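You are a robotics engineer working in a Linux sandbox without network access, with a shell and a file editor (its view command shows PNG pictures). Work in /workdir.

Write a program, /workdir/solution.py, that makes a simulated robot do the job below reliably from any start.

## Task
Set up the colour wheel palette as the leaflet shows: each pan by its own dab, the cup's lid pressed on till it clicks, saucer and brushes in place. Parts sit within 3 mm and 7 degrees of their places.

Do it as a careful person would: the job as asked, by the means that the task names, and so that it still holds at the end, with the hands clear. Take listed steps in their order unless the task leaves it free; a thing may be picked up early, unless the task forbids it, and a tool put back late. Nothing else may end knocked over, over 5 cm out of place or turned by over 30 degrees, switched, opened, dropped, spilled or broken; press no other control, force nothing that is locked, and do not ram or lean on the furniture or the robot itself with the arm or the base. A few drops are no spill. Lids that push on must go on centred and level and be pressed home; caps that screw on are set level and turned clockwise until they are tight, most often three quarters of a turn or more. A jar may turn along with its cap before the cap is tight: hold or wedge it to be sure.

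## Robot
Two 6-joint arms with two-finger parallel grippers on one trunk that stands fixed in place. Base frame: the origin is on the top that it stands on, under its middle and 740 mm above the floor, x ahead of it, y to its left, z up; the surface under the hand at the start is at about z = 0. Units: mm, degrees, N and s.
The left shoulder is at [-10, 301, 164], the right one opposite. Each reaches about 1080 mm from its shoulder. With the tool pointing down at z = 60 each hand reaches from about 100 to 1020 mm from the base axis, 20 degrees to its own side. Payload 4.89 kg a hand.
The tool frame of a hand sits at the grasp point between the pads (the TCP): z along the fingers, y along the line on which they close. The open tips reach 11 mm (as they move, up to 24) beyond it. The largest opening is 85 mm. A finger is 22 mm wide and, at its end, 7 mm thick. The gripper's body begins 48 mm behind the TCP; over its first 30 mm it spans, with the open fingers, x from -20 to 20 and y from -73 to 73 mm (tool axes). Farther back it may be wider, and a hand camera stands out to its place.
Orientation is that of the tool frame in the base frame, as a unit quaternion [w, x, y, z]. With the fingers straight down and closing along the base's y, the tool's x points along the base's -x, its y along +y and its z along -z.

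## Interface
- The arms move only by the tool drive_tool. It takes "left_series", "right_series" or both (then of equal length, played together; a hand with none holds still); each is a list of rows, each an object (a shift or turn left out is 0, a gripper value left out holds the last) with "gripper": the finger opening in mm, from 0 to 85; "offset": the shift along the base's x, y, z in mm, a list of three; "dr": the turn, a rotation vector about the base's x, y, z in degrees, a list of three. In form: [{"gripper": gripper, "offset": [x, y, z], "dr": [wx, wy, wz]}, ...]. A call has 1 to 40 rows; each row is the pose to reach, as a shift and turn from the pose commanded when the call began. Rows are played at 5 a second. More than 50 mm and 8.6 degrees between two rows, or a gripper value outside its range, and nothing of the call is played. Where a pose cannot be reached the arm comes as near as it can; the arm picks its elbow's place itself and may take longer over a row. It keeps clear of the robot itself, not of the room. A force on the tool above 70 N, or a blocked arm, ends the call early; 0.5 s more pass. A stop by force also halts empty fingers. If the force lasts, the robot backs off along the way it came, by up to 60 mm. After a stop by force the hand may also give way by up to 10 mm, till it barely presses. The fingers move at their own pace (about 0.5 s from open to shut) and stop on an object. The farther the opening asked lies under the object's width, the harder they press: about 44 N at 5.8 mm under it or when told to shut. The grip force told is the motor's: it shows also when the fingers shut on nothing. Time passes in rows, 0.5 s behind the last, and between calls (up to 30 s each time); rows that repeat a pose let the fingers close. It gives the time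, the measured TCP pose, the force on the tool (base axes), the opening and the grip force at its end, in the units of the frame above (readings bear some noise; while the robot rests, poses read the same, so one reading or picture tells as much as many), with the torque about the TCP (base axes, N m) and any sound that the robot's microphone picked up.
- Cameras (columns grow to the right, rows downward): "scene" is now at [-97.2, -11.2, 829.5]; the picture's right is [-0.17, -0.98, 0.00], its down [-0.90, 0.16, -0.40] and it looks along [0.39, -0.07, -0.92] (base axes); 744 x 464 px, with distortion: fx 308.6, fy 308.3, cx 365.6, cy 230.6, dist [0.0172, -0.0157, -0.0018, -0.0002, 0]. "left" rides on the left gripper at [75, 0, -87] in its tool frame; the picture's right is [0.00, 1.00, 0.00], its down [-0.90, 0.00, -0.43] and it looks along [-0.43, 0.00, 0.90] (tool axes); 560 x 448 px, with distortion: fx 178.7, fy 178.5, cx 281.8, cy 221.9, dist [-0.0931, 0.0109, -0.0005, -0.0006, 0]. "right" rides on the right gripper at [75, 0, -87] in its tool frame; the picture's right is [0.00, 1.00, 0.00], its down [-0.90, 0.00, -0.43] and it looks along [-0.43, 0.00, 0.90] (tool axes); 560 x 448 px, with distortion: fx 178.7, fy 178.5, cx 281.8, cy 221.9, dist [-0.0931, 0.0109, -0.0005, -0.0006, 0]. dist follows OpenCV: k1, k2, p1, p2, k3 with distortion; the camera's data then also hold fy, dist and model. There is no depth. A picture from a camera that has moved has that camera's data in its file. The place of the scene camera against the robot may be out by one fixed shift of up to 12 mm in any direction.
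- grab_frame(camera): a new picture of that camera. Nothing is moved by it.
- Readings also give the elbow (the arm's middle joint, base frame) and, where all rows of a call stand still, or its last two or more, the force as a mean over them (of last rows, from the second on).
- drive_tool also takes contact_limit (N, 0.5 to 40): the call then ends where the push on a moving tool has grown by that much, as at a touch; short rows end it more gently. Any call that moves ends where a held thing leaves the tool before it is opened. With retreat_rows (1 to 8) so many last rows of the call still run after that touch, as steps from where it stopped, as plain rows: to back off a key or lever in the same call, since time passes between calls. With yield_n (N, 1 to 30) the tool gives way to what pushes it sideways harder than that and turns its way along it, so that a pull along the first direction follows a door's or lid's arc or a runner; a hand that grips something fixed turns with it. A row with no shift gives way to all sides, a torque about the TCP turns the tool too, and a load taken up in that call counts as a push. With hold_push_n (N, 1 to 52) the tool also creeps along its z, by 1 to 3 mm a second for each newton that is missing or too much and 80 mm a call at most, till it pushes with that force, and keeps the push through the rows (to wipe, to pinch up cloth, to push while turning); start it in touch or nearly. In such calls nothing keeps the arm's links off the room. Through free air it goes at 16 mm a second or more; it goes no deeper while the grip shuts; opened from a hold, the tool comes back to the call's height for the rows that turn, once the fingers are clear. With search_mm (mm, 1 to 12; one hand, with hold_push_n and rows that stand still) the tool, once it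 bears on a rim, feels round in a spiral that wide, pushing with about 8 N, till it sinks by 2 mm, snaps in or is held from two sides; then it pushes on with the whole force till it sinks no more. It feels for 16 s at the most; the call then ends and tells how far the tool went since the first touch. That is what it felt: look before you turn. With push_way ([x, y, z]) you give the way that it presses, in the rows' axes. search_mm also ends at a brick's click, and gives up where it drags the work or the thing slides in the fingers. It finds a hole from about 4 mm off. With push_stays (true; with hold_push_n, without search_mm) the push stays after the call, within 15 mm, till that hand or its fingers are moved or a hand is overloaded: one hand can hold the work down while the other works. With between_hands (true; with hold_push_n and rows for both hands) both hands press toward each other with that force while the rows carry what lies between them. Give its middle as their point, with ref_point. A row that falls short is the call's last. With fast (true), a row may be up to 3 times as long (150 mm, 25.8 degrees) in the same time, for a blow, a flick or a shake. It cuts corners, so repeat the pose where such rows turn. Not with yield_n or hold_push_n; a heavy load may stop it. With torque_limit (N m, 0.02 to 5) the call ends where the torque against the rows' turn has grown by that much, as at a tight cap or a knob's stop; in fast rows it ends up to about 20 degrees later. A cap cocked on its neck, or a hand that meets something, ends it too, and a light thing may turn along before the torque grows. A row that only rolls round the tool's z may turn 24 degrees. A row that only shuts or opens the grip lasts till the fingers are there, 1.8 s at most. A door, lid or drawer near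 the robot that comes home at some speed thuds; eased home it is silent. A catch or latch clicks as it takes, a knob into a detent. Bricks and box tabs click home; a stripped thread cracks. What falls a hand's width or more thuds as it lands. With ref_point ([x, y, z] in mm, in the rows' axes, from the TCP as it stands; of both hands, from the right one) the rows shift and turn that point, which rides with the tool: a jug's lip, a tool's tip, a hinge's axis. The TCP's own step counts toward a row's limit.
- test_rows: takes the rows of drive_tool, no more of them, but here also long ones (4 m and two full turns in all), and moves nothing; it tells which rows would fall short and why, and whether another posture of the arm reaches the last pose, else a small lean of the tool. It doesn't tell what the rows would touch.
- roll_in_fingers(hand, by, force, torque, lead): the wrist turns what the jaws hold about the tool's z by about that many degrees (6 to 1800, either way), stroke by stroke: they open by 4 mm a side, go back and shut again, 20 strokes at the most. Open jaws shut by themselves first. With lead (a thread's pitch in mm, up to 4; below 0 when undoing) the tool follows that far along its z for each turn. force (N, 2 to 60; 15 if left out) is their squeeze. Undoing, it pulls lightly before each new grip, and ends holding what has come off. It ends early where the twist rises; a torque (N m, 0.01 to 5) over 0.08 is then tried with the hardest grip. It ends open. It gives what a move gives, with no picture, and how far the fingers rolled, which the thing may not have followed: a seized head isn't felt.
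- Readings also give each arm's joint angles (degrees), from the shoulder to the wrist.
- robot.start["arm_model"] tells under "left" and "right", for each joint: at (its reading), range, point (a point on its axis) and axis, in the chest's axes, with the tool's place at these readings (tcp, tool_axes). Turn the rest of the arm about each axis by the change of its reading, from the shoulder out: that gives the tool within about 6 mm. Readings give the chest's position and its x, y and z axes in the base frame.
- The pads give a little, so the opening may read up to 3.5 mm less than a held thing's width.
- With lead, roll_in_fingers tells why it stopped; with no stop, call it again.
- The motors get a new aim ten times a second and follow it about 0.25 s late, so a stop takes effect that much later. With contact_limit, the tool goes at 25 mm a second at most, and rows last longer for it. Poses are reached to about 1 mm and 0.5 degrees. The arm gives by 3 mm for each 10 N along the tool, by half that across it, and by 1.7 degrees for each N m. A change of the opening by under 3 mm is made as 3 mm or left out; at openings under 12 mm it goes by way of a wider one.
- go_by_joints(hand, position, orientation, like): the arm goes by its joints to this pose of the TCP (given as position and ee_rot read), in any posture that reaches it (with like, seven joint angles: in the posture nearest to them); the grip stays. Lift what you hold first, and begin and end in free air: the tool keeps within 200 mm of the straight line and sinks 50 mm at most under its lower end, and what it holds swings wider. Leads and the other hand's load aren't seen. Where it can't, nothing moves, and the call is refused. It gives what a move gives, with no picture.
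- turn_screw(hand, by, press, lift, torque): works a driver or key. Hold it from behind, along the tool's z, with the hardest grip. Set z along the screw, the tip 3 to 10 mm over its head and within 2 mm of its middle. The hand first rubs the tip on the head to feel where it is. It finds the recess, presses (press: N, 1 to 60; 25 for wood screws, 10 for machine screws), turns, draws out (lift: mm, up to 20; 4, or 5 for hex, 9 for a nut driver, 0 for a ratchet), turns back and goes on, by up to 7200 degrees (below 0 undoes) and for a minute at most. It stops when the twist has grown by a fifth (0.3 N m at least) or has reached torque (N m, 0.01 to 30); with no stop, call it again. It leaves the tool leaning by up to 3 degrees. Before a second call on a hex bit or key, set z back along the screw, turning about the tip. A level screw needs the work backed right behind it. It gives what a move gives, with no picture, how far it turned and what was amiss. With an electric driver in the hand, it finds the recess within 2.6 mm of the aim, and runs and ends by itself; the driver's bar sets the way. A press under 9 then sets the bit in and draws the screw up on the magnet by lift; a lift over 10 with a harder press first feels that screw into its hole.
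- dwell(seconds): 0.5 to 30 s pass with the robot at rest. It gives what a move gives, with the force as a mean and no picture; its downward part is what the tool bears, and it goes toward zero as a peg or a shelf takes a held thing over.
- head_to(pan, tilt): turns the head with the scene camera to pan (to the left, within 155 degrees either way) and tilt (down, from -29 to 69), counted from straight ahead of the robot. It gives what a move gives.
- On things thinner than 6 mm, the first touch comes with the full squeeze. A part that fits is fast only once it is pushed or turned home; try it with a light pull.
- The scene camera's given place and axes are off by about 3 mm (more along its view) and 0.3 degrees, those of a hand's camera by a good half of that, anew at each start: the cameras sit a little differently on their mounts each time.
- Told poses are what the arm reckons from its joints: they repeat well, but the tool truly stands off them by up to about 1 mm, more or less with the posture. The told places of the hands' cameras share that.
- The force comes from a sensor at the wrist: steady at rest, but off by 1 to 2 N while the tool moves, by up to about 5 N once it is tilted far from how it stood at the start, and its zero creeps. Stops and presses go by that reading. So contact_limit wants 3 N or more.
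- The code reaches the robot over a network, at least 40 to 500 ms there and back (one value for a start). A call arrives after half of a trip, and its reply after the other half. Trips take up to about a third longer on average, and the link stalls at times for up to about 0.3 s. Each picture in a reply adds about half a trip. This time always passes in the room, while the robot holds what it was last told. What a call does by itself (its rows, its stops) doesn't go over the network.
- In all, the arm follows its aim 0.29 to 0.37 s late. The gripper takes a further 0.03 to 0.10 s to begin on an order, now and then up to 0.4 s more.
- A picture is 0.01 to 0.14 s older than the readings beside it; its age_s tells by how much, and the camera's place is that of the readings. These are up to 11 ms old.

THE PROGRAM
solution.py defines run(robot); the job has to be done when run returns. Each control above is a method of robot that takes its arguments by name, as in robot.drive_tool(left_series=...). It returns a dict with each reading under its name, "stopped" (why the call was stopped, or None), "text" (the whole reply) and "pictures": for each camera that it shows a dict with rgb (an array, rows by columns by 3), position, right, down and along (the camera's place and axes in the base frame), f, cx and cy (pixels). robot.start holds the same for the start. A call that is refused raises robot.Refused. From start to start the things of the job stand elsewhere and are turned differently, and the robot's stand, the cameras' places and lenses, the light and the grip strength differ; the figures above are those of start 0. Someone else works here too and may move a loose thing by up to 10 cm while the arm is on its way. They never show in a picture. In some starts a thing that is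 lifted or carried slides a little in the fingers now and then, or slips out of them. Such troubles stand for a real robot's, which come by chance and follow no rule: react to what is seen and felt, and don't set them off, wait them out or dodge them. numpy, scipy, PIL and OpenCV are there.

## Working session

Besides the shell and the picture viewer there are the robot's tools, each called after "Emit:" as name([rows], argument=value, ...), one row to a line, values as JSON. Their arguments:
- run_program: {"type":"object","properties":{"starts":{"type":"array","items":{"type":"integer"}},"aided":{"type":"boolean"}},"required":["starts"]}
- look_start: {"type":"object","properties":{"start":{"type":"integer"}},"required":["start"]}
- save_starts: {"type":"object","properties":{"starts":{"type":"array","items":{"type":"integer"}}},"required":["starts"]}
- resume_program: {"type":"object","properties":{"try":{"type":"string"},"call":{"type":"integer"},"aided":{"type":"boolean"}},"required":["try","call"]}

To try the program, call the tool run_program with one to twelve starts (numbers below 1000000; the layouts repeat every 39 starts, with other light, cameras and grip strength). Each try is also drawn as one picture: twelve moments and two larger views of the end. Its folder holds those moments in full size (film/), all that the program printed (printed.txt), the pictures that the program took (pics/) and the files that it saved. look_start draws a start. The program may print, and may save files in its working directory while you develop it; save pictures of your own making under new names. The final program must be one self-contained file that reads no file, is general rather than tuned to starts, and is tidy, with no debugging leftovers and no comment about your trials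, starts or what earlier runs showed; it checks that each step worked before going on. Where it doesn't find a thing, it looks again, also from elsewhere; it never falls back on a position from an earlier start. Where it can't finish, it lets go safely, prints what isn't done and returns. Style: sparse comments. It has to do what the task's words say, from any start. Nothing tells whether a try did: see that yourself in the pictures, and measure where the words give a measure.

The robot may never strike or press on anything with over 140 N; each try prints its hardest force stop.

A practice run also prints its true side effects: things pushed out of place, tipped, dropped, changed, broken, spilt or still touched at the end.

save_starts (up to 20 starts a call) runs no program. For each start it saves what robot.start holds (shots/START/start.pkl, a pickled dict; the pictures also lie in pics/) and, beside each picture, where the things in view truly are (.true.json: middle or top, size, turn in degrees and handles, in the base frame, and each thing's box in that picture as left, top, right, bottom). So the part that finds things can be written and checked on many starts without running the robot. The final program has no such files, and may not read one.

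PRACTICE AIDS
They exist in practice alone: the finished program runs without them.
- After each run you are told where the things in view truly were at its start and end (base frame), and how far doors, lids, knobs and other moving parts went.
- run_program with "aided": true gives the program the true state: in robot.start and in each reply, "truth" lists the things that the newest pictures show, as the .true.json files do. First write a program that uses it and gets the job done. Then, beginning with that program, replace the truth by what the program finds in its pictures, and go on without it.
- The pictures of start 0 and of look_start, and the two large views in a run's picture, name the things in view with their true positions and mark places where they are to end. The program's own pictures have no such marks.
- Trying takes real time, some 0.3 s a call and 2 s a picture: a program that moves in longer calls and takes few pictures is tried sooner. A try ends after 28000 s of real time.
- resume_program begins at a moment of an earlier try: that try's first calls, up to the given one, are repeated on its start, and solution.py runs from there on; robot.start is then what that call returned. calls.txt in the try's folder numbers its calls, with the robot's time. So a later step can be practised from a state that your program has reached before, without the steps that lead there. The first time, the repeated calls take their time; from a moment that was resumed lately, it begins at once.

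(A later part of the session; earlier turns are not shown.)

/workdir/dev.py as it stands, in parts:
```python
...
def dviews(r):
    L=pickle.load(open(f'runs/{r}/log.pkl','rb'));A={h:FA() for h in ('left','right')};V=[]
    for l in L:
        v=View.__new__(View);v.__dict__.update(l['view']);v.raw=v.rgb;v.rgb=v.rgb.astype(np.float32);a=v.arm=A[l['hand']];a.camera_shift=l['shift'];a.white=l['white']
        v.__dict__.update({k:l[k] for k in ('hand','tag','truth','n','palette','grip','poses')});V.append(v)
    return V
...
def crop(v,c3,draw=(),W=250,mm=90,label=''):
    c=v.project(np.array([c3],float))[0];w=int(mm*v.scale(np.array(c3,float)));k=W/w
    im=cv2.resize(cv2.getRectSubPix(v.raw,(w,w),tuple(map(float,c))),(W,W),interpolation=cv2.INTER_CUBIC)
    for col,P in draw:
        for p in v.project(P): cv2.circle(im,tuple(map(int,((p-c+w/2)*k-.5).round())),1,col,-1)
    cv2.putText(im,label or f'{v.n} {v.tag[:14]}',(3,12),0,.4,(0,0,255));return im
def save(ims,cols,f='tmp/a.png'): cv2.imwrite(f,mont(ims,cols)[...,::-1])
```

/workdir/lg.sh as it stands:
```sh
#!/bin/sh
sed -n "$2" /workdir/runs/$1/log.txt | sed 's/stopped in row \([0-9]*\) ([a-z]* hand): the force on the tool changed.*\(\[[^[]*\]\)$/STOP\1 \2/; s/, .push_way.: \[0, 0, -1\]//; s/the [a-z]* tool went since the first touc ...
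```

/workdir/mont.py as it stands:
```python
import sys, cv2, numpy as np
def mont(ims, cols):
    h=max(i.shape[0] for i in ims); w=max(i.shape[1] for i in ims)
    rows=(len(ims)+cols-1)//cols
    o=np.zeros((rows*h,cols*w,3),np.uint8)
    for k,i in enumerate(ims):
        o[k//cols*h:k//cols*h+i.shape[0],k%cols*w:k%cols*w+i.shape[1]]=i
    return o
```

Emit:
run_program(starts=[0,6,7,8,19,29], aided=true)

```text
start 0: the program ran to its end; ended at 772 s after 548 calls; force stops 0; side effects: none; picture: runs/015_start0/film.png
truly, at the start (base frame, mm): colour wheel palette middle [226.0, -9.0, 18.0], turned -1.0 degrees; blue paint pan middle [203.0, 404.0, 12.0], turned 172.0 degrees; orange paint pan middle [178.0, 287.0, 12.0], turned -69.0 degrees; black paint pan middle [188.0, 211.0, 14.0], turned -74.0 degrees; green paint pan middle [260.0, 332.0, 14.0], turned -49.0 degrees; pink paint pan middle [314.0, 292.0, 14.0], turned -154.0 degrees; grey paint pan middle [307.0, 163.0, 8.0], turned -5.0 degrees; red paint pan middle [215.0, -206.0, 11.0], turned 0.0 degrees; teal paint pan middle [171.0, -291.0, 11.0], turned -107.0 degrees; brown paint pan middle [187.0, -422.0, 14.0], turned -23.0 degrees; yellow paint pan middle [301.0, -208.0, 12.0], turned 101.0 degrees; purple paint pan middle [246.0, -331.0, 14.0], turned -68.0 degrees; beige paint pan middle [293.0, -437.0, 11.0], turned 168.0 degrees; wash brush middle [362.0, -332.0, 76.0], turned -90.0 degrees; quill brush middle [362.0, -394.0, 76.0], turned -90.0 degrees; water cup middle [412.0, 261.0, 27.0], turned -38.0 degrees
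truly, at the end (base frame, mm): colour wheel palette middle [227.0, -12.0, 18.0], turned -1.0 degrees; blue paint pan middle [274.0, -74.0, 17.0], turned 119.0 degrees; orange paint pan middle [275.0, 50.0, 17.0], turned -120.0 degrees; black paint pan middle [176.0, 25.0, 17.0], turned -31.0 degrees; green paint pan middle [202.0, -74.0, 17.0], turned 59.0 degrees; pink paint pan middle [310.0, -13.0, 17.0], turned 179.0 degrees; grey paint pan middle [203.0, 51.0, 17.0], turned -61.0 degrees; red paint pan middle [301.0, 24.0, 17.0], turned 29.0 degrees; teal paint pan middle [238.0, -83.0, 17.0], turned -91.0 degrees; brown paint pan middle [167.0, -11.0, 17.0], turned 0.0 degrees; yellow paint pan middle [240.0, 60.0, 17.0], turned 89.0 degrees; purple paint pan middle [300.0, -48.0, 17.0], turned -31.0 degrees; beige paint pan middle [175.0, -47.0, 17.0], turned -151.0 degrees; wash brush middle [363.0, 19.0, 79.0], turned -101.0 degrees; quill brush middle [362.0, -46.0, 79.0], turned -93.0 degrees; water cup middle [238.0, -12.0, 31.0], turned -39.0 degrees
Everything is in its place.

start 6: the program ran to its end; ended at 669 s after 496 calls; force stops 0; side effects: none; picture: runs/015_start6/film.png
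truly, at the start (base frame, mm): colour wheel palette middle [300.0, -10.0, 18.0], turned 98.0 degrees; blue paint pan middle [236.0, 339.0, 14.0], turned -71.0 degrees; orange paint pan middle [217.0, 280.0, 14.0], turned 2.0 degrees; black paint pan middle [243.0, 231.0, 14.0], turned -94.0 degrees; green paint pan middle [287.0, 348.0, 14.0], turned -13.0 degrees; pink paint pan middle [287.0, 280.0, 14.0], turned -1.0 degrees; grey paint pan middle [287.0, 212.0, 14.0], turned 4.0 degrees; red paint pan middle [190.0, -253.0, 14.0], turned 26.0 degrees; teal paint pan middle [236.0, -324.0, 14.0], turned -118.0 degrees; brown paint pan middle [243.0, -380.0, 14.0], turned -67.0 degrees; yellow paint pan middle [270.0, -247.0, 14.0], turned 127.0 degrees; purple paint pan middle [308.0, -324.0, 14.0], turned -54.0 degrees; beige paint pan middle [284.0, -438.0, 11.0], turned -38.0 degrees; wash brush middle [362.0, -332.0, 76.0], turned -90.0 degrees; quill brush middle [362.0, -394.0, 76.0], turned -90.0 degrees; water cup middle [372.0, 202.0, 28.0], turned -72.0 degrees
truly, at the end (base frame, mm): colour wheel palette middle [300.0, -10.0, 18.0], turned 98.0 degrees; blue paint pan middle [355.0, 46.0, 17.0], turned -142.0 degrees; orange paint pan middle [231.0, 29.0, 17.0], turned -23.0 degrees; black paint pan middle [270.0, -65.0, 17.0], turned -112.0 degrees; green paint pan middle [364.0, -27.0, 17.0], turned -22.0 degrees; pink paint pan middle [288.0, 73.0, 17.0], turned -82.0 degrees; grey paint pan middle [241.0, -43.0, 17.0], turned 37.0 degrees; red paint pan middle [254.0, 58.0, 17.0], turned 128.0 degrees; teal paint pan middle [370.0, 11.0, 17.0], turned 8.0 degrees; brown paint pan middle [307.0, -70.0, 17.0], turned -83.0 degrees; yellow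 paint pan middle [227.0, -8.0, 17.0], turned -172.0 degrees; purple paint pan middle [326.0, 68.0, 17.0], turned 68.0 degrees; beige paint pan middle [342.0, -56.0, 17.0], turned -52.0 degrees; wash brush middle [249.0, 119.0, 79.0], turned -90.0 degrees; quill brush middle [314.0, 128.0, 79.0], turned -91.0 degrees; water cup middle [298.0, 1.0, 31.0], turned -68.0 degrees
yellow pan: it is not where it was
Everything is in its place.

start 7: the program ran to its end; ended at 1147 s after 900 calls; force stops 0; side effects: none; picture: runs/015_start7/film.png
truly, at the start (base frame, mm): colour wheel palette middle [302.0, -20.0, 18.0], turned -90.0 degrees; blue paint pan middle [207.0, 335.0, 14.0], turned 178.0 degrees; orange paint pan middle [247.0, 283.0, 14.0], turned 2.0 degrees; black paint pan middle [214.0, 223.0, 14.0], turned 9.0 degrees; green paint pan middle [292.0, 401.0, 12.0], turned -124.0 degrees; pink paint pan middle [332.0, 275.0, 14.0], turned 74.0 degrees; grey paint pan middle [284.0, 219.0, 14.0], turned 0.0 degrees; red paint pan middle [217.0, -252.0, 14.0], turned 1.0 degrees; teal paint pan middle [168.0, -334.0, 11.0], turned 89.0 degrees; brown paint pan middle [216.0, -419.0, 14.0], turned 19.0 degrees; yellow paint pan middle [308.0, -246.0, 14.0], turned 67.0 degrees; purple paint pan middle [240.0, -316.0, 14.0], turned 25.0 degrees; beige paint pan middle [287.0, -388.0, 14.0], turned 11.0 degrees; wash brush middle [362.0, -332.0, 76.0], turned -90.0 degrees; quill brush middle [362.0, -394.0, 76.0], turned -90.0 degrees; water cup middle [369.0, 184.0, 28.0], turned -57.0 degrees
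truly, at the end (base frame, mm): colour wheel palette middle [302.0, -20.0, 18.0], turned -90.0 degrees; blue paint pan middle [239.0, -67.0, 17.0], turned 30.0 degrees; orange paint pan middle [364.0, -68.0, 17.0], turned -30.0 degrees; black paint pan middle [338.0, 30.0, 17.0], turned -120.0 degrees; green paint pan middle [239.0, 5.0, 17.0], turned 150.0 degrees; pink paint pan middle [303.0, -104.0, 17.0], turned -90.0 degrees; grey paint pan middle [364.0, 5.0, 17.0], turned 30.0 degrees; red paint pan middle [337.0, -94.0, 17.0], turned 120.0 degrees; teal paint pan middle [168.0, -334.0, 11.0], turned 89.0 degrees; brown paint pan middle [302.0, 40.0, 17.0], turned -90.0 degrees; yellow paint pan middle [374.0, -31.0, 17.0], turned 0.0 degrees; purple paint pan middle [266.0, -94.0, 17.0], turned 60.0 degrees; beige paint pan middle [266.0, 30.0, 17.0], turned -60.0 degrees; wash brush middle [336.0, -155.0, 79.0], turned -99.0 degrees; quill brush middle [269.0, -155.0, 79.0], turned -90.0 degrees; water cup middle [302.0, -31.0, 31.0], turned -66.0 degrees
teal pan: it is not where it was
teal pan: the grip missed
teal pan: it is not where it was
teal pan: it is not where it was
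teal pan: the grip missed
teal pan: it is not where it was
teal pan: the grip missed
teal pan: the grip missed
teal pan: it is not where it was
teal pan: the grip missed
teal pan: no grip can be reached
teal pan: no grip can be reached
teal pan: no grip can be reached
teal pan: no grip can be reached
teal pan: no grip can be reached
teal pan: no grip can be reached
teal pan: no grip can be reached
teal pan: no grip can be reached
Not done: teal pan

start 8: the program ran to its end; ended at 865 s after 539 calls; force stops 0; side effects: none; picture: runs/015_start8/film.png
truly, at the start (base frame, mm): colour wheel palette middle [302.0, -70.0, 18.0], turned -90.0 degrees; blue paint pan middle [188.0, 337.0, 14.0], turned 142.0 degrees; orange paint pan middle [191.0, 275.0, 14.0], turned 139.0 degrees; black paint pan middle [209.0, 111.0, 8.0], turned 0.0 degrees; green paint pan middle [270.0, 333.0, 14.0], turned 78.0 degrees; pink paint pan middle [274.0, 276.0, 14.0], turned -161.0 degrees; grey paint pan middle [265.0, 204.0, 14.0], turned 38.0 degrees; red paint pan middle [217.0, -311.0, 14.0], turned -19.0 degrees; teal paint pan middle [198.0, -370.0, 14.0], turned -12.0 degrees; brown paint pan middle [173.0, -469.0, 14.0], turned 50.0 degrees; yellow paint pan middle [268.0, -303.0, 14.0], turned -8.0 degrees; purple paint pan middle [268.0, -371.0, 14.0], turned -9.0 degrees; beige paint pan middle [282.0, -474.0, 14.0], turned 44.0 degrees; wash brush middle [343.0, -383.0, 76.0], turned -90.0 degrees; quill brush middle [343.0, -445.0, 76.0], turned -90.0 degrees; water cup middle [390.0, 224.0, 28.0], turned 127.0 degrees
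truly, at the end (base frame, mm): colour wheel palette middle [302.0, -71.0, 18.0], turned -90.0 degrees; blue paint pan middle [240.0, -118.0, 17.0], turned -151.0 degrees; orange paint pan middle [364.0, -119.0, 17.0], turned -30.0 degrees; black paint pan middle [338.0, -20.0, 17.0], turned -121.0 degrees; green paint pan middle [239.0, -46.0, 17.0], turned -31.0 degrees; pink paint pan middle [302.0, -154.0, 17.0], turned 90.0 degrees; grey paint pan middle [365.0, -47.0, 17.0], turned 30.0 degrees; red paint pan middle [338.0, -145.0, 17.0], turned 120.0 degrees; teal paint pan middle [230.0, -82.0, 17.0], turned -1.0 degrees; brown paint pan middle [302.0, -11.0, 17.0], turned 90.0 degrees; yellow paint pan middle [374.0, -83.0, 17.0], turned 0.0 degrees; purple paint pan middle [266.0, -145.0, 17.0], turned 60.0 degrees; beige paint pan middle [267.0, -20.0, 17.0], turned 120.0 degrees; wash brush middle [335.0, -206.0, 79.0], turned -88.0 degrees; quill brush middle [268.0, -207.0, 79.0], turned -58.0 degrees; water cup middle [302.0, -83.0, 31.0], turned 117.0 degrees
red pan: the grip missed
quill brush: it is not where it was
Everything is in its place.

start 19: the program ran to its end; ended at 1410 s after 1174 calls; force stops 0; side effects: none; picture: runs/015_start19/film.png
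truly, at the start (base frame, mm): colour wheel palette middle [233.0, -28.0, 18.0], turned 4.0 degrees; blue paint pan middle [211.0, 273.0, 14.0], turned 33.0 degrees; orange paint pan middle [171.0, 225.0, 11.0], turned -96.0 degrees; black paint pan middle [175.0, 167.0, 13.0], turned -145.0 degrees; green paint pan middle [299.0, 286.0, 14.0], turned 155.0 degrees; pink paint pan middle [269.0, 216.0, 14.0], turned -80.0 degrees; grey paint pan middle [287.0, 162.0, 14.0], turned 4.0 degrees; red paint pan middle [166.0, -279.0, 11.0], turned 86.0 degrees; teal paint pan middle [197.0, -382.0, 14.0], turned -24.0 degrees; brown paint pan middle [220.0, -471.0, 14.0], turned 66.0 degrees; yellow paint pan middle [283.0, -270.0, 14.0], turned 44.0 degrees; purple paint pan middle [278.0, -353.0, 14.0], turned 147.0 degrees; beige paint pan middle [388.0, -487.0, 11.0], turned -19.0 degrees; wash brush middle [362.0, -382.0, 76.0], turned -90.0 degrees; quill brush middle [362.0, -444.0, 76.0], turned -90.0 degrees; water cup middle [362.0, 162.0, 28.0], turned -90.0 degrees
truly, at the end (base frame, mm): colour wheel palette middle [231.0, -28.0, 18.0], turned 5.0 degrees; blue paint pan middle [284.0, -86.0, 17.0], turned -55.0 degrees; orange paint pan middle [273.0, 38.0, 17.0], turned -115.0 degrees; black paint pan middle [178.0, 3.0, 17.0], turned 155.0 degrees; green paint pan middle [212.0, -92.0, 17.0], turned 65.0 degrees; pink paint pan middle [314.0, -20.0, 17.0], turned 5.0 degrees; grey paint pan middle [202.0, 32.0, 17.0], turned -55.0 degrees; red paint pan middle [166.0, -279.0, 11.0], turned 86.0 degrees; teal paint pan middle [249.0, -98.0, 17.0], turned 95.0 degrees; brown paint pan middle [500.0, -365.0, 8.0], turned 60.0 degrees; yellow paint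 pan middle [237.0, 45.0, 17.0], turned 95.0 degrees; purple paint pan middle [308.0, -57.0, 17.0], turned 155.0 degrees; beige paint pan middle [183.0, -68.0, 17.0], turned 35.0 degrees; wash brush middle [363.0, 17.0, 79.0], turned -78.0 degrees; quill brush middle [368.0, -50.0, 79.0], turned -83.0 degrees; water cup middle [242.0, -26.0, 31.0], turned -136.0 degrees
red pan: the grip missed
red pan: the grip missed
red pan: it is not where it was
red pan: the grip missed
red pan: the grip missed
red pan: the grip missed
blue pan: the fingers met something
red pan: the grip missed
red pan: the grip missed
red pan: the grip missed
red pan: it is not where it was
red pan: the grip missed
red pan: the grip missed
red pan: the grip missed
red pan: the grip missed
red pan: the grip missed
red pan: the grip missed
red pan: the grip missed
red pan: the grip missed
Not done: red pan, brown pan

start 29: the program ran to its end; ended at 1035 s after 703 calls; force stops 0; side effects: none; picture: runs/015_start29/film.png
truly, at the start (base frame, mm): colour wheel palette middle [300.0, -27.0, 18.0], turned -95.0 degrees; blue paint pan middle [229.0, 393.0, 12.0], turned 3.0 degrees; orange paint pan middle [199.0, 294.0, 14.0], turned -79.0 degrees; black paint pan middle [217.0, 212.0, 14.0], turned 12.0 degrees; green paint pan middle [269.0, 319.0, 14.0], turned -170.0 degrees; pink paint pan middle [279.0, 253.0, 14.0], turned 51.0 degrees; grey paint pan middle [281.0, 190.0, 14.0], turned 62.0 degrees; red paint pan middle [179.0, -231.0, 13.0], turned -155.0 degrees; teal paint pan middle [171.0, -337.0, 11.0], turned -93.0 degrees; brown paint pan middle [181.0, -435.0, 12.0], turned -72.0 degrees; yellow paint pan middle [302.0, -250.0, 14.0], turned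 71.0 degrees; purple paint pan middle [324.0, -308.0, 14.0], turned 75.0 degrees; beige paint pan middle [251.0, -437.0, 12.0], turned 115.0 degrees; wash brush middle [362.0, -332.0, 76.0], turned -90.0 degrees; quill brush middle [362.0, -394.0, 76.0], turned -90.0 degrees; water cup middle [366.0, 194.0, 28.0], turned 179.0 degrees
truly, at the end (base frame, mm): colour wheel palette middle [300.0, -28.0, 18.0], turned -95.0 degrees; blue paint pan middle [234.0, -71.0, 17.0], turned 25.0 degrees; orange paint pan middle [358.0, -81.0, 17.0], turned -35.0 degrees; black paint pan middle [340.0, 19.0, 17.0], turned 56.0 degrees; green paint pan middle [240.0, 2.0, 17.0], turned 145.0 degrees; pink paint pan middle [293.0, -111.0, 17.0], turned -95.0 degrees; grey paint pan middle [364.0, -9.0, 17.0], turned 25.0 degrees; red paint pan middle [330.0, -105.0, 17.0], turned 115.0 degrees; teal paint pan middle [228.0, -34.0, 17.0], turned -5.0 degrees; brown paint pan middle [312.0, 33.0, 23.0], turned 68.0 degrees; yellow paint pan middle [371.0, -46.0, 17.0], turned -4.0 degrees; purple paint pan middle [258.0, -98.0, 17.0], turned 55.0 degrees; beige paint pan middle [269.0, 25.0, 17.0], turned 115.0 degrees; wash brush middle [321.0, -166.0, 79.0], turned -95.0 degrees; quill brush middle [256.0, -161.0, 79.0], turned -79.0 degrees; water cup middle [300.0, -40.0, 31.0], turned 178.0 degrees
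blue pan: the grip missed
beige pan: it is not where it was
grey pan: stopped on the way: stopped in row 6 (left hand): the held thing left the tool; the commanded pose is now the measured one
brown pan: stopped while lifting
brown pan: stopped on the way: stopped in row 5 (right hand): the held thing left the tool; the commanded pose is now the measured one
brown pan: it is not where it was
brown pan: no grip can be reached
brown pan: no grip can be reached
brown pan: no grip can be reached
brown pan: no grip can be reached
brown pan: no grip can be reached
brown pan: no grip can be reached
brown pan: no grip can be reached
brown pan: no grip can be reached
brown pan: no grip can be reached
brown pan: no grip can be reached
brown pan: no grip can be reached
brown pan: no grip can be reached
Not done: brown pan
```

```bash
cd /workdir; grep -n "teal" runs/015_start7/log.txt | head -12 | cut -c1-170; n=$(grep -n "reach.*teal" runs/015_start7/log.txt | head -1 | cut -d: -f1); ./lg.sh 015_start7 "$((n-3)),$((n+24))p" 170; tail -4 runs/015_start7/log.txt | cut -c1-150
```

```text
2:      teal pan [266.6 -98.2  16.4] t0 err [ 98.6 235.8   5.4] y-29 truetilt 90
137: 419.2 reach #338 teal pan right [269.  -99.5  49.5 -27.9  -5.9   8.7] slant 0 34.0 True
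138: 419.2 !! observe teal pan it is not where it was
141:      teal pan [267.2 -98.7  17.2] t0 err [ 99.2 235.3   6.2] y-29 truetilt 90
143: 437.3 reach #353 teal pan right [267.  -97.2  40.  -29.8   0.1  -0. ] slant 0 34.0 True
145: 438.6 reach #357 teal pan right [265.4 -93.8  40.  -30.2   0.   -0.2] slant 0 34.0 True
148: 444.0 !! pick teal pan the grip missed
151:      teal pan [266.3 -99.   17.2] t6 err [ 98.3 235.    6.2] y-28 truetilt 90
153: 463.7 reach #376 teal pan right [269.3 -98.2  43.4 -30.1   0.    0.1] slant 0 34.0 True
155: 465.7 reach #380 teal pan right [ 275.9 -104.8   45.6  -31.    19.3   19.2] slant 8 34.0 True
156: 465.7 !! observe teal pan it is not where it was
159:      teal pan [266.5 -98.9  17.3] t7 err [ 98.5 235.1   6.3] y-28 truetilt 90
 406.3    #328 {'contact_limit': 15} z 71.0 F [-0.2, 0.1, 0.1] o 41.2
 408.1   SEATED green pan [-0.3  0.7 -0.1] 1 0.81 1.11 [239.    5.6  17. ] t0 err [ 0.   0.6 -0. ] y-0 truetilt 0
 414.9   obs [ 265.7 -101.7   28.4] t10 err [ 97.7 232.3  17.4] y-27 truetilt 90 b [ 2. nan 85.] c 0.61
 419.2 reach #338 teal pan right [269.  -99.5  49.5 -27.9  -5.9   8.7] slant 0 34.0 True
 419.2 !! observe teal pan it is not where it was
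 419.2    #340 {'contact_limit': 15} z 111.8 F [-0.1, -0.9, 0.8] o 46.4
 427.5 survey [302.2 -30.8 -90. ] [array([-2.2,  1.8,  3. ]), array([-0.3,  0.6,  0.6])] lost [] 
      teal pan [267.2 -98.7  17.2] t0 err [ 99.2 235.3   6.2] y-29 truetilt 90
 433.6   obs [267.  -97.2  16.5] t0 err [ 99.  236.8   5.5] y-29 truetilt 90 b [65. nan 59.] c 0.61
 437.3 reach #353 teal pan right [267.  -97.2  40.  -29.8   0.1  -0. ] slant 0 34.0 True
 437.3   obs [265.4 -93.7  16.5] t0 err [ 97.4 240.3   5.5] y-29 truetilt 90 b [53. 49.] c 0.58
 438.6 reach #357 teal pan right [265.4 -93.8  40.  -30.2   0.   -0.2] slant 0 34.0 True
 438.6   obs [265.7 -93.5  16.5] t0 err [ 97.7 240.5   5.5] y-29 truetilt 90 b [60. 62. 49.] c 0.61
 439.7    #360 {'contact_limit': 6} z 39.5 F [-0.4, -0.8, 0.2] o 46.4
 444.0 !! pick teal pan the grip missed
 444.0    #363 {'contact_limit': 15} z 79.6 F [-0.6, -0.3, -0.1] o 46.4
 452.0 survey [301.9 -31.3 -90. ] [array([-2.2,  1.8,  3. ]), array([-0.3,  0.6,  0.6])] lost [] 
      teal pan [266.3 -99.   17.2] t6 err [ 98.3 235.    6.2] y-28 truetilt 90
 459.2   obs [269.2 -98.2  21.9] t0 err [101.2 235.8  10.9] y-29 truetilt 90 b [41. nan 84.] c 0.61
 463.7 reach #376 teal pan right [269.3 -98.2  43.4 -30.1   0.    0.1] slant 0 34.0 True
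 463.7   obs [267.6 -96.9  26.2] t35 err [ 99.6 237.1  15.2] y-31 truetilt 90 b [78. 34.] c 0.64
 465.7 reach #380 teal pan right [ 275.9 -104.8   45.6  -31.    19.3   19.2] slant 8 34.0 True
 465.7 !! observe teal pan it is not where it was
 465.7    #382 {'contact_limit': 15} z 101.9 F [0.0, -1.6, 1.4] o 46.4
 474.0 survey [302.1 -31.2 -90. ] [array([-2.2,  1.8,  3. ]), array([-0.3,  0.6,  0.6])] lost [] 
      teal pan [266.5 -98.9  17.3] t7 err [ 98.5 235.1   6.3] y-28 truetilt 90
 481.1   obs [269.  -98.2  21.8] t0 err [101.  235.8  10.8] y-29 truetilt 90 b [35. nan 82.] c 0.61
 485.7 reach #395 teal pan right [269.1 -98.2  43.3 -30.1   0.    0.1] slant 0 34.0 True
1138.9   review done
1146.8 FINAL off teal pan [230.  -31.1  17. ] t0 err [ 62.  302.9   6. ] y-89 truetilt 90
1146.8 FINAL off lid [302.  -31.1  51. ] t0 err [ -55.  -431.1   41. ] y0 truetilt 9
1146.8 END 900 77.717360745
```

```bash
cd /workdir && ./lg.sh 015_start19 "1,22p" 170; echo; grep -n -A14 "reach.*brown" runs/015_start19/log.txt | cut -c1-150 | head -50
```

```text
  44.8 survey [244.5 -26.6   3.6] [array([-0.7,  1.7, -2.4]), array([1. , 0.5, 0.1])] lost [] 
      red pan [215.6 -95.4  16.6] t0 err [ 49.6 183.6   5.6] y-22 truetilt 90
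  54.2   obs [211.4 -93.   21.8] t43 err [ 45.4 186.   10.8] y-21 truetilt 90 b [57. nan 50.] c 0.63
  58.4 reach #41 red pan right [205.4 -91.9  42.2 -24.9   7.    4.7] slant 40 34.0 True
  58.4   obs [207.8 -97.3  26.5] t25 err [ 41.8 181.7  15.5] y-33 truetilt 90 b [33. 37.] c 0.63
  60.8 reach #45 red pan right [213.9 -95.5  46.4 -42.   14.2  38.9] slant 30 34.0 True
  60.8   obs [214.6 -95.6  22. ] t26 err [ 48.6 183.4  11. ] y-23 truetilt 90 b [28. 25. 34.] c 0.64
  62.8 reach #49 red pan right [214.5 -97.5  43.7 -25.3  16.7  24.2] slant 35 34.0 True
  62.8   obs [213.5 -94.9  21.2] t14 err [ 47.5 184.1  10.2] y-19 truetilt 90 b [27. 37. 29. 37.] c 0.64
  64.3    #52 {'contact_limit': 6} z 42.3 F [0.1, -2.5, 0.1] o 46.0
  68.3 !! pick red pan the grip missed
  68.3    #55 {'contact_limit': 15} z 71.7 F [-0.5, -2.3, -0.5] o 46.0
  76.5 survey [245.6 -26.2   3.7] [array([-0.7,  1.7, -2.4]), array([1. , 0.5, 0.1])] lost [] 
      red pan [216.1 -96.2  16.8] t0 err [ 50.1 182.8   5.8] y-22 truetilt 90
  82.0   obs [214.1 -91.   16.5] t0 err [ 48.1 188.    5.5] y-22 truetilt 90 b [73. nan 47.] c 0.64
  85.5 reach #68 red pan right [ 214.1  -91.    40.8 -116.2    0.     0. ] slant 0 22.0 True
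  85.5   obs [213.  -91.   17.2] t2 err [ 47.  188.    6.2] y-22 truetilt 90 b [66. 60.] c 0.64
  86.6    #71 {'contact_limit': 6} z 41.7 F [-0.6, -0.5, 0.1] o 33.6
  90.6 !! pick red pan the grip missed
  90.6    #74 {'contact_limit': 15} z 82.0 F [0.0, -0.2, 0.2] o 33.6
 100.3 survey [245.3 -25.5   3.6] [array([-0.7,  1.7, -2.4]), array([1. , 0.5, 0.1])] lost [] 
      red pan [309.5 -63.4  16.5] t0 err [143.5 215.6   5.5] y67 truetilt 90

179: 551.4 reach #445 brown pan right [ 223.6 -472.2   37.3 -204.7    8.4   18.2] slant 20 34.0 False
180- 551.4   obs [ 219.1 -469.8   12.6] t0 err [-0.9  1.2 -1.4] y-0 truetilt 0 b [84. 73.] c 1.1
181- 552.5    #448 {'contact_limit': 6} z 35.9 F [0.0, -1.7, 0.9] o 46.0 None []
182- 556.4   picked 34.0 17.6 [ 6.  -0.2 31.2]
183- 570.5    #455 {'contact_limit': 4} z 30.2 F [0.1, -1.5, 0.9] o 34.0  row 18 :  []
184- 575.9    #457 {'contact_limit': 15} z 56.6 F [-0.4, -1.5, -0.2] o 41.2 None []
185- 577.6   aside done
186- 588.6   obs [ 502.1 -369.2    7.5] t0 err [ 1.1 -2.2 -0.5] y0 truetilt 0 b [85.] c 1.28
187: 591.0 reach #464 brown pan right [ 502.1 -369.2   31.8 -119.6   -0.    -0. ] slant 0 22.0 False
188- 591.0   obs [ 500.8 -367.4    8.3] t0 err [-0.2 -0.4  0.3] y0 truetilt 0 b [77. 74.] c 1.2
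189- 592.1    #467 {'contact_limit': 6} z 32.9 F [0.7, -0.4, 0.3] o 34.0 None []
190- 596.0   picked 22.0 18.7 [ 0.7  0.6 32.8]
191- 597.0    #472 {'contact_limit': 4} z 33.2 F [-0.1, -0.3, 0.6] o 22.0  row 17 :  []
192- 602.2    #474 {'contact_limit': 15} z 61.3 F [0.6, -0.7, -1.3] o 29.3 None []
193- 604.0   aside done
194- 606.5   obs [ 498.5 -364.4    7.5] t0 err [-1.5  1.6 -0.5] y-0 truetilt 0 b [79.] c 1.04
195: 608.8 reach #480 brown pan right [ 498.6 -364.4   31.8 -121.5   -0.     0. ] slant 0 22.0 False
196- 608.8   obs [ 499.  -365.7    8.2] t0 err [-1.   0.3  0.2] y-0 truetilt 0 b [71. 77.] c 1.2
197- 610.7    #484 {'contact_limit': 6} z 32.6 F [0.2, -0.5, 0.0] o 34.0 None []
198- 614.7   picked 22.0 18.7 [ 0.4  0.8 32.5]
199- 615.6    #489 {'contact_limit': 4} z 32.6 F [0.5, -0.5, -0.1] o 22.0  row 17 :  []
200- 620.9    #491 {'contact_limit': 15} z 60.5 F [0.4, -0.8, -0.6] o 29.3 None []
201- 622.6   aside done
202- 624.9   obs [ 499.1 -363.3    7.5] t0 err [-0.9  1.7 -0.5] y-0 truetilt 0 b [79.] c 1.04
203: 627.5 reach #497 brown pan right [ 499.1 -363.3   31.8 -119.3   -0.     0. ] slant 0 22.0 False
204- 627.5   obs [ 499.3 -364.4    8. ] t0 err [-0.7  0.6 -0. ] y-1 truetilt 0 b [68. 77.] c 1.27
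205- 629.4    #501 {'contact_limit': 6} z 32.0 F [0.0, -0.9, -0.1] o 34.0 None []
206- 633.3   picked 22.0 18.9 [ 0.3  0.2 32.1]
207- 634.3    #506 {'contact_limit': 4} z 32.0 F [0.1, -1.5, 0.3] o 22.0  row 18 :  []
208- 639.7    #508 {'contact_limit': 15} z 60.1 F [0.3, -1.1, -1.0] o 29.3 None []
209- 641.5   aside done
210- 644.0   obs [ 498.9 -364.9    9.4] t7 err [-1.1  0.1  1.4] y1 truetilt 0 b [83.] c 1.04
211: 646.4 reach #514 brown pan right [ 500.8 -364.6   32.4 -120.     1.2    3.7] slant 5 22.0 False
212- 646.4   obs [ 499.6 -365.3    8.2] t0 err [-0.4 -0.3  0.2] y-0 truetilt 0 b [72. 81.] c 1.22
213: 648.1 reach #518 brown pan right [ 499.7 -365.3   32.6 -121.2    0.1    0. ] slant 0 22.0 False
214- 648.1   obs [ 499.7 -365.3    8.4] t0 err [-0.3 -0.3  0.4] y-0 truetilt 0 b [67. 82. 78.] c 1.19
215- 650.0    #522 {'contact_limit': 6} z 32.8 F [0.4, -0.9, -0.1] o 34.0 None []
216- 653.9   picked 22.0 18.4 [ 0.   0.5 32.7]
217- 654.9    #527 {'contact_limit': 4} z 33.2 F [0.4, -0.9, 0.2] o 22.0  row 18 :  []
218- 660.2    #529 {'contact_limit': 15} z 61.2 F [0.3, -0.9, -1.3] o 29.3 None []
219- 662.0   aside done
220- 664.5   obs [ 498.9 -363.7    7.5] t0 err [-1.1  1.3 -0.5] y-0 truetilt 0 b [81.] c 1.05
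221: 666.9 reach #535 brown pan right [ 499.  -363.7   31.8 -120.4   -0.     0. ] slant 0 22.0 False
222- 666.9   obs [ 499.3 -365.1    8.2] t0 err [-0.7 -0.1  0.2] y-0 truetilt 0 b [70. 83.] c 1.22
223- 668.8    #539 {'contact_limit': 6} z 31.4 F [0.6, -0.9, -0.3] o 34.0 None []
224- 672.7   picked 22.0 19.0 [ 0.3  0.3 31.3]
225- 673.6    #544 {'contact_limit': 4} z 31.3 F [0.0, -1.0, 0.6] o 22.0  row 17 :  []
226- 678.9    #546 {'contact_limit': 15} z 59.8 F [0.7, -0.2, -0.9] o 29.3 None []
227- 680.7   aside done
228- 685.6   obs [361.3 161.1  27.2] t0 err [-0.7 -0.9 -0.8] y0 truetilt 0 b [75. 67. 57.] c 0.97
```

```bash
cd /workdir && grep -E "SEATED|EXAM" runs/015_start7/log.txt | cut -c1-110; cat > t2.py <<'EOF'
from dev import *
V=dviews('015_start7')
ims=[crop(v,(266,-96,20),mm=110) for v in V if 338<=v.n<=360][:6]
ims+=[crop(v,(168,-334,12),mm=110) for v in V if v.tag.startswith('overlook') and v.hand=='right'][:2]
V=dviews('015_start19')
ims+=[crop(v,(214,-93,20),mm=110) for v in V if v.tag.startswith('overlook') and v.hand=='right'][:2]
ims+=[crop(v,(166,-279,12),mm=110) for v in V if v.tag.startswith('overlook') and v.hand=='right'][:2]
save(ims,4)
EOF
python3 t2.py
```

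```text
  76.9   SEATED red pan [ 0.   0.  -0.1] 0 0.79 1.12 [337.7 -93.6  17. ] t0 err [-0.3  0.4  0. ] y-0 truetilt 
 103.7   SEATED orange pan [-0.2  0.3 -0. ] 0 0.86 1.14 [363.4 -66.5  17. ] t0 err [-0.6  1.5  0. ] y-0 trueti
 137.9   SEATED yellow pan [-0.2 -0.3 -0.1] 0 0.61 0.8 [373.8 -31.   17. ] t0 err [-0.2  1.   0. ] y-0 truetil
 178.8   SEATED blue pan [ 0.4  0.3 -0.1] 0 0.77 1.26 [239.1 -66.5  17. ] t0 err [-0.9  1.5  0. ] y-0 truetilt
 348.6   SEATED pink pan [-0.4  0.1 -0. ] 1 0.75 1.1 [ 301.1 -102.6   17. ] t0 err [-0.9  1.4  0. ] y-0 trueti
 379.7   SEATED beige pan [ 0.3 -0.1  0. ] 3 0.63 1.26 [265.9  31.   17. ] t0 err [-0.1  1.   0. ] y-0 truetil
 408.1   SEATED green pan [-0.3  0.7 -0.1] 1 0.81 1.11 [239.    5.6  17. ] t0 err [ 0.   0.6 -0. ] y-0 truetil
 566.6   SEATED grey pan [ 0.2  0.9 -0. ] 0 0.8 1.16 [362.8   5.5  17. ] t0 err [-1.2  0.5  0. ] y-0 truetilt 
 588.9   SEATED black pan [-0.1 -0.4 -0. ] 0 0.88 1.16 [337.2  31.1  17. ] t0 err [-0.8  1.1  0. ] y0 truetilt
 626.7   SEATED brown pan [ 0.3  0.  -0. ] 1 0.82 1.06 [301.5  40.5  17. ] t0 err [-0.5  0.5  0. ] y-0 truetil
 652.5   SEATED cup [-0.3 -0.  -0. ] 0 0.7 1.0 [300.7 -30.8  31. ] t0 err [-0.3  1.2  0. ] y0 truetilt 0
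 689.8   SEATED lid [ 0.2  0.4 -0. ] 0 0.73 0.98 [300.7 -30.8  51. ] t0 err [ -56.3 -430.8   41. ] y0 truetilt
 717.5   SEATED saucer [0.  0.3 0. ] 0 0.66 1.0 [301.5 104.9  18. ] t0 err [-0.5 -0.1  0. ] y0 truetilt 0
 756.6   SEATED quill brush [-0.4  0.2  0. ] 0 0.79 1.07 [ 269.4 -154.9   79. ] t0 err [0.4 0.1 0. ] y0 trueti
 789.0   SEATED wash brush [ 0.9 -0.  -0. ] 0 0.59 0.97 [ 335.1 -154.6   79. ] t0 err [-0.9  0.4  0. ] y0 true
 797.9   SEATED red pan [-1.   1.4 -0. ] 0 0.84 1.2 [338.1 -93.   17. ] t0 err [1.1 1.  0. ] y0 truetilt 0
 797.9   SEATED orange pan [-1.4  0.5 -0. ] 1 0.8 1.17 [364.4 -66.6  17. ] t0 err [0.4 1.4 0. ] y0 truetilt 0
 797.9   SEATED yellow pan [-1.   0.7 -0. ] 0 0.78 1.12 [374.  -30.6  17. ] t0 err [0.  0.4 0. ] y0 truetilt 0
 797.9   SEATED blue pan [-0.2  1.2 -0. ] 0 0.84 1.21 [239.7 -66.8  17. ] t0 err [-0.3  1.2  0. ] y0 truetilt 
 797.9   SEATED pink pan [-1.1  1.5 -0. ] 0 0.61 1.22 [ 302.1 -102.7   17. ] t0 err [0.1 0.3 0. ] y0 truetilt 
 797.9   SEATED beige pan [ 1.4 -1.2  0. ] 1 0.5 1.14 [265.9  31.6  17. ] t0 err [-0.1  1.6  0. ] y0 truetilt 
 797.9   SEATED green pan [-0.3  1.3 -0. ] 0 0.84 1.16 [239.6   5.2  17. ] t0 err [ 0.6  0.2 -0. ] y0 truetilt
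 797.9   SEATED grey pan [-0.4  1.1 -0. ] 0 0.73 1.23 [364.3   5.4  17. ] t0 err [0.3 0.4 0. ] y0 truetilt 0
 797.9   SEATED black pan [-0. -0. -0.] 0 0.86 1.18 [337.9  31.7  17. ] t0 err [-0.1  1.7  0. ] y0 truetilt 0
 797.9   SEATED brown pan [ 0.2  0.6 -0. ] 0 0.86 1.06 [301.9  41.3  17. ] t0 err [-0.1  1.3  0. ] y0 truetilt
 797.9   SEATED lid [0.1 0.5 0. ] 0 0.81 0.83 [302.  -30.7  51. ] t0 err [ -55.  -430.7   41. ] y0 truetilt 9
 797.9   SEATED saucer [0.5 1.1 0. ] 0 0.64 0.92 [301.8 105.3  18. ] t0 err [-0.2  0.3  0. ] y0 truetilt 0
 797.9   SEATED quill brush [-1.  1. -0.] 0 0.81 1.1 [ 269.1 -154.4   79. ] t0 err [0.1 0.6 0. ] y0 truetilt 0
 797.9   SEATED wash brush [-0.5  0.5 -0. ] 0 0.78 1.1 [ 335.3 -154.3   79. ] t0 err [-0.7  0.7  0. ] y0 truet
1085.7   SEATED red pan [-0.4 -0.6 -0. ] 0 0.88 1.28 [336.6 -93.2  17. ] t0 err [-0.4  0.8  0. ] y-0 truetilt 
1085.7   SEATED orange pan [-0.6 -0.8 -0. ] 0 0.8 1.27 [363.  -66.8  17. ] t0 err [-1.   1.2  0. ] y-0 truetil
1085.7   SEATED yellow pan [-0.5 -0.4 -0. ] 1 0.78 0.93 [372.6 -30.8  17. ] t0 err [-1.4  0.2  0. ] y-0 trueti
1085.7   SEATED blue pan [ 0.2 -0.5 -0. ] 0 0.88 1.19 [238.3 -66.8  17. ] t0 err [-1.7  1.2  0. ] y-0 truetilt
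1085.7   SEATED pink pan [-0.3 -0.3  0. ] 1 0.74 1.2 [ 300.6 -102.8   17. ] t0 err [-1.4  0.2  0. ] y-0 trueti
1085.7   SEATED beige pan [ 1.1 -0.9 -0. ] 1 0.56 1.23 [264.7  31.5  17. ] t0 err [-1.3  1.5  0. ] y-0 truetil
1085.7   SEATED green pan [-0.  -0.3 -0. ] 0 0.82 1.19 [238.3   5.2  17. ] t0 err [-0.7  0.2 -0. ] y-0 truetil
1085.7   SEATED grey pan [-0.2 -0.2 -0. ] 0 0.73 1.25 [363.    5.2  17. ] t0 err [-1.   0.2  0. ] y-0 truetilt
1085.7   SEATED black pan [ 0.2 -1.5 -0. ] 0 0.84 1.19 [336.7  31.5  17. ] t0 err [-1.3  1.5  0. ] y-0 truetil
1085.7   SEATED brown pan [ 0.5 -1.  -0. ] 1 0.84 1.22 [300.7  41.2  17. ] t0 err [-1.3  1.2  0. ] y-0 truetil
1085.7   SEATED lid [0.5 0.2 0. ] 0 0.76 0.89 [300.6 -30.8  51. ] t0 err [ -56.4 -430.8   41. ] y0 truetilt 9
1085.7   SEATED saucer [0.2 0.5 0. ] 0 0.55 0.93 [300.7 105.2  18. ] t0 err [-1.3  0.2  0. ] y0 truetilt 0
1085.7   SEATED quill brush [-0.6 -1.   0. ] 0 0.8 0.59 [ 267.5 -154.4   79. ] t0 err [-1.5  0.6  0. ] y0 true
1085.7   SEATED wash brush [ 1.  -0.6 -0. ] 0 0.74 1.05 [ 333.7 -154.4   79. ] t0 err [-2.3  0.6  0. ] y0 true
1117.1   SEATED purple pan [-0.1 -0.8 -0. ] 0 0.71 1.15 [266.  -93.5  17. ] t0 err [0.  0.5 0. ] y0 truetilt 0
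1138.9   SEATED red pan [-1.   0.2 -0. ] 0 0.81 1.21 [338.  -93.4  17. ] t0 err [1.  0.6 0. ] y0 truetilt 0
1138.9   SEATED orange pan [-1. -0. -0.] 1 0.81 1.2 [364.4 -67.   17. ] t0 err [0.4 1.  0. ] y0 truetilt 0
1138.9   SEATED yellow pan [-0.7  0.3 -0. ] 0 0.78 1.15 [374. -31.  17.] t0 err [-0. -0.  0.] y0 truetilt 0
1138.9   SEATED blue pan [-0.2  0.5 -0. ] 0 0.84 1.22 [239.7 -67.1  17. ] t0 err [ 0.7 -0.1  0. ] y0 truetilt 
1138.9   SEATED purple pan [ 0.4  0.3 -0. ] 0 0.81 1.23 [266.  -93.4  17. ] t0 err [0.  0.6 0. ] y0 truetilt 0
1138.9   SEATED pink pan [ 0.3 -0.1 -0. ] 1 0.66 1.23 [ 302.  -103.1   17. ] t0 err [-1.   0.9  0. ] y0 trueti
1138.9   SEATED beige pan [ 0.9 -0.3  0. ] 2 0.61 1.09 [266.   31.3  17. ] t0 err [-0.   1.3  0. ] y0 truetilt
1138.9   SEATED green pan [-0.1  0.3 -0. ] 1 0.83 1.16 [239.6   4.9  17. ] t0 err [ 0.6 -0.1 -0. ] y0 truetilt
1138.9   SEATED grey pan [-0.3  0.8 -0. ] 1 0.66 1.25 [364.3   5.   17. ] t0 err [ 0.3 -0.   0. ] y0 truetilt 
1138.9   SEATED black pan [ 0.  -0.7 -0. ] 0 0.85 1.2 [338.   31.3  17. ] t0 err [-0.   1.3  0. ] y0 truetilt 
1138.9   SEATED brown pan [ 0.2 -0.1 -0. ] 1 0.86 1.05 [302.   40.9  17. ] t0 err [-0.   0.9  0. ] y0 truetilt
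1138.9   SEATED lid [ 0.4 -0.   0. ] 0 0.82 0.91 [302.  -31.1  51. ] t0 err [ -55.  -431.1   41. ] y0 truetilt
1138.9   SEATED saucer [0.3 0.1 0. ] 0 0.66 0.92 [301.9 104.9  18. ] t0 err [-0.1 -0.1  0. ] y0 truetilt 0
1138.9   SEATED quill brush [-0.4  0.3 -0. ] 0 0.82 1.1 [ 269.  -154.7   79. ] t0 err [-0.   0.3  0. ] y0 true
1138.9   SEATED wash brush [ 0.5 -0.3 -0. ] 0 0.77 1.1 [ 335.2 -154.6   79. ] t0 err [-0.8  0.4  0. ] y0 truet
```

View /workdir/tmp/a.png

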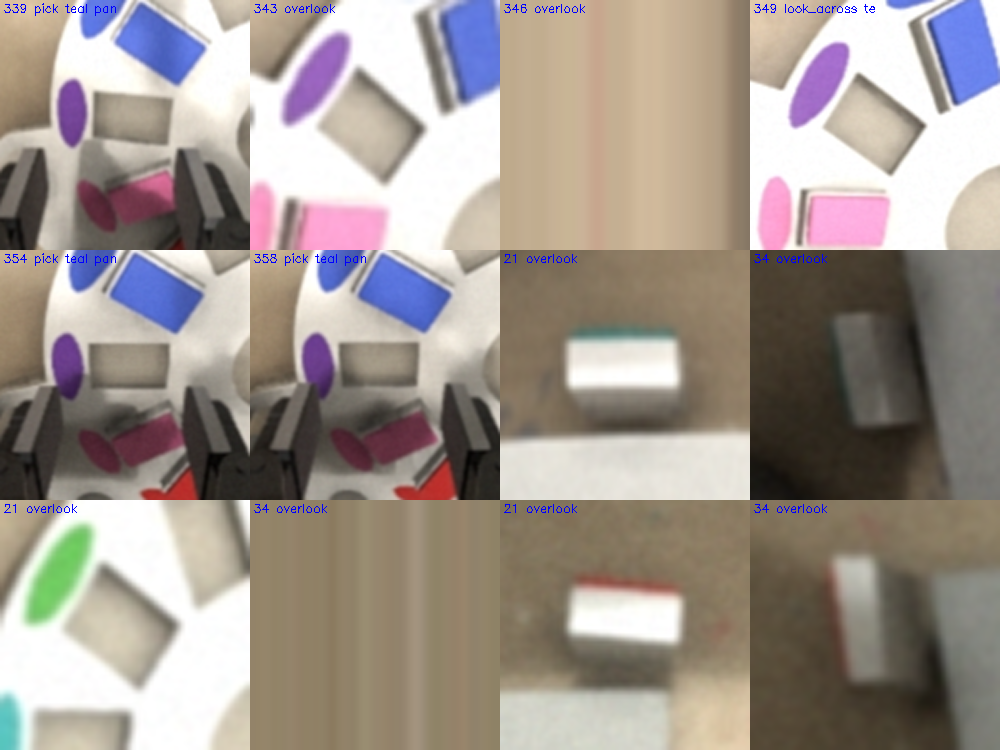

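```bash
cd /workdir && n=$(grep -n "reach.*grey" runs/015_start29/log.txt | head -1 | cut -d: -f1); ./lg.sh 015_start29 "$n,$((n+66))p" 150 | grep -v "contact_limit': \(6\|15\)}.*[0-9]$" | cut -c1-150
```

```text
 512.9 reach #340 grey pan left [282.4 191.2  34.9 -28.3   0.1  -0. ] slant 0 34.0 True
 512.9   obs [282.3 190.8  13.9] t0 err [ 1.3  0.8 -0.1] y-0 truetilt 0 b [76. 68.] c 1.25
 519.1   picked 34.5 17.6 [-0.1 -0.3 29.4]
 519.1    #347 {} z 64.8 F [0.0, -0.5, 0.7] o 29.2  row 6 : the held thing left the tool []
 521.1 !! insert grey pan stopped on the way: stopped in row 6 (left hand): the held thing left the tool; the commanded pose is now the measured one
 531.9 survey [299.7 -39.4 -95.3] [array([ 0.8,  0.2, -0.8]), array([-2.4,  1.2, -0.9])] lost [] 
      grey pan [313.7 105.1  12.1] t10 err [ 0.7 -2.9 -8.9] y0 truetilt 13
 538.4   obs [313.5 108.   19.7] t12 err [ 0.5 -0.  -1.3] y0 truetilt 13 b [67. nan 78.] c 1.25
 543.0 reach #362 grey pan left [310.  104.1  45.3 -44.    5.5 -10.8] slant 8 34.0 True
 543.0   obs [313.7 109.1  21.4] t14 err [0.7 1.1 0.4] y0 truetilt 13 b [75. 70.] c 1.23
 550.6   picked 33.2 17.1 [ 3.6 -0.1 33.8]
 552.8   in hand [ 3.6 -0.1 33.8] [364.9  -9.4  44.9] t0 err [-0.1  0.6 -0.1] y1 truetilt 9 pal [300.8 -39.1 -95.3]
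 554.6    #374 {'contact_limit': 4} z 49.0 F [0.0, -1.5, 1.0] o 33.2  row 7 :  []
 556.6    #375 {'contact_limit': 7} z 49.1 F [-0.2, -1.3, 1.7] o 33.2  row 4 :  []
 558.1    #376 {'hold_push_n': 8, 'search_mm': 4} z 45.3 F [-0.5, -0.9, 1.1] o 32.8  row 2 : it sank and bears again, or is held from two sides ['went
 568.2   home [-3.1  1.5  2.4]
 571.6   SEATED grey pan [-0.4  0.2 -0. ] 0 0.82 1.23 [365.4  -7.9  17. ] t0 err [1.4 1.1 0. ] y0 truetilt 0
 574.0   obs [218.4 212.7  13.9] t0 err [ 1.4  0.7 -0.1] y-0 truetilt 0 b [84. 59. 86.] c 1.22
 576.7 reach #385 black pan left [218.4 212.7  35.4 -78.3   0.   -0.1] slant 0 34.0 True
 576.7   obs [218.4 212.7  13.7] t0 err [ 1.4  0.7 -0.3] y0 truetilt 0 b [86. 84.] c 1.16
 583.0   picked 34.0 17.9 [-0.2  0.6 29.6]
 585.7   in hand [-1.1  0.7 29.6] [343.3  20.   44.5] t0 err [ 2.3  0.  -0.5] y-0 truetilt 0 pal [300.  -38.8 -95. ]
 587.5    #396 {'contact_limit': 4} z 38.4 F [0.4, -1.8, 1.7] o 34.0  row 12 :  []
 590.5   home [-0.3  0.2 -0.2]
 594.1   SEATED black pan [-0.8  0.6 -0. ] 0 0.83 1.29 [341.3  20.4  17. ] t0 err [1.3 0.4 0. ] y0 truetilt 0
 599.1    TEST right hand would fall short: row 25, 26, 27, 28, 29, 30 (row 25: the arm would meet the robot's body; short by 6.0 mm and 8.0 degrees; 
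 599.1    TEST right hand would fall short: row 25, 26, 27, 28, 29 (row 25: the arm would meet the robot's body; short by 5.0 mm and 7.0 degrees; no c
 606.7 reach #407 brown pan right [ 186.7 -435.6   39.8 -179.1    2.2   28.2] slant 32 34.0 False
 606.7   obs [ 180.7 -434.4   12.3] t16 err [-0.3  0.6  0.3] y-2 truetilt 13 b [88. 87. 62.] c 1.27
 612.5    #413 {} z 59.3 F [-0.5, -1.3, -1.2] o 28.5  row 3 : the held thing left the tool []
 613.7 !! pick brown pan stopped while lifting
 629.2 survey [298.9 -39.1 -94.9] [array([ 0.8,  0.2, -0.8]), array([-2.4,  1.2, -0.9])] lost []
 629.2    TEST right hand would fall short: row 22, 23, 24, 25, 26, 27, 28, 29 (row 22: the arm would meet the robot's body; short by 4.0 mm and 6.0 d
 629.2    TEST right hand would fall short: row 22, 23, 24, 25, 26, 27, 28 (row 22: the arm would meet the robot's body; short by 4.0 mm and 6.0 degre
 629.2    TEST right hand would fall short: row 22, 23, 24, 25, 26, 27, 28 (row 22: the arm would meet the robot's body; short by 4.0 mm and 6.0 degre
 629.2    TEST right hand would fall short: row 22, 23, 24, 25, 26, 27, 28 (row 22: the arm would meet the robot's body; short by 4.0 mm and 6.0 degre
 639.6 reach #430 brown pan right [ 184.6 -438.6   38.5 -189.3    7.2   30.5] slant 32 34.0 False
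 639.6   obs [ 177.8 -436.2   12.3] t14 err [-0.2 -0.2  0.3] y-1 truetilt 13 b [90. 87. 59.] c 1.23
 645.9   picked 34.8 17.4 [11.9 -2.4 33.3]
 660.2    #440 {'contact_limit': 4} z 39.6 F [-0.4, -1.3, -0.1] o 34.8  row 17 :  []
 668.0   aside done
 673.1   obs [ 498.9 -382.5    9.2] t0 err [-0.1 -0.5  1.2] y-0 truetilt 0 b [87.] c 1.0
 675.9 reach #448 brown pan right [ 498.8 -382.5   30.7  -21.2    0.    -0. ] slant 0 34.0 True
 675.9   obs [ 499.3 -382.5    9. ] t6 err [ 0.3 -0.5  1. ] y-0 truetilt 0 b [85. 80.] c 1.28
 677.8 reach #452 brown pan right [ 498.6 -382.5   31.6  -21.3    1.3    1.6] slant 8 34.0 True
 677.8   obs [ 498.6 -382.2    8.4] t0 err [-0.4 -0.2  0.4] y0 truetilt 0 b [83. 79. 77.] c 1.28
 679.7 reach #456 brown pan right [ 498.6 -382.2   31.9  -20.8   -0.1   -0.1] slant 0 34.0 True
 679.7   obs [ 498.6 -382.3    8.5] t0 err [-0.4 -0.3  0.5] y0 truetilt 0 b [82. 79. 77. 83.] c 1.29
 686.0   picked 34.0 17.1 [-0.4  0.1 31.5]
 686.0    #463 {} z 156.3 F [0.1, 0.5, -0.7] o 30.5  row 5 : the held thing left the tool []
 688.0 !! insert brown pan stopped on the way: stopped in row 5 (right hand): the held thing left the tool; the commanded pose is now the measured one
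 689.9    #466 {'contact_limit': 4} z 28.4 F [0.0, 0.8, -0.1] o 30.5
 697.7   aside done
 702.5 !! observe brown pan it is not where it was
```

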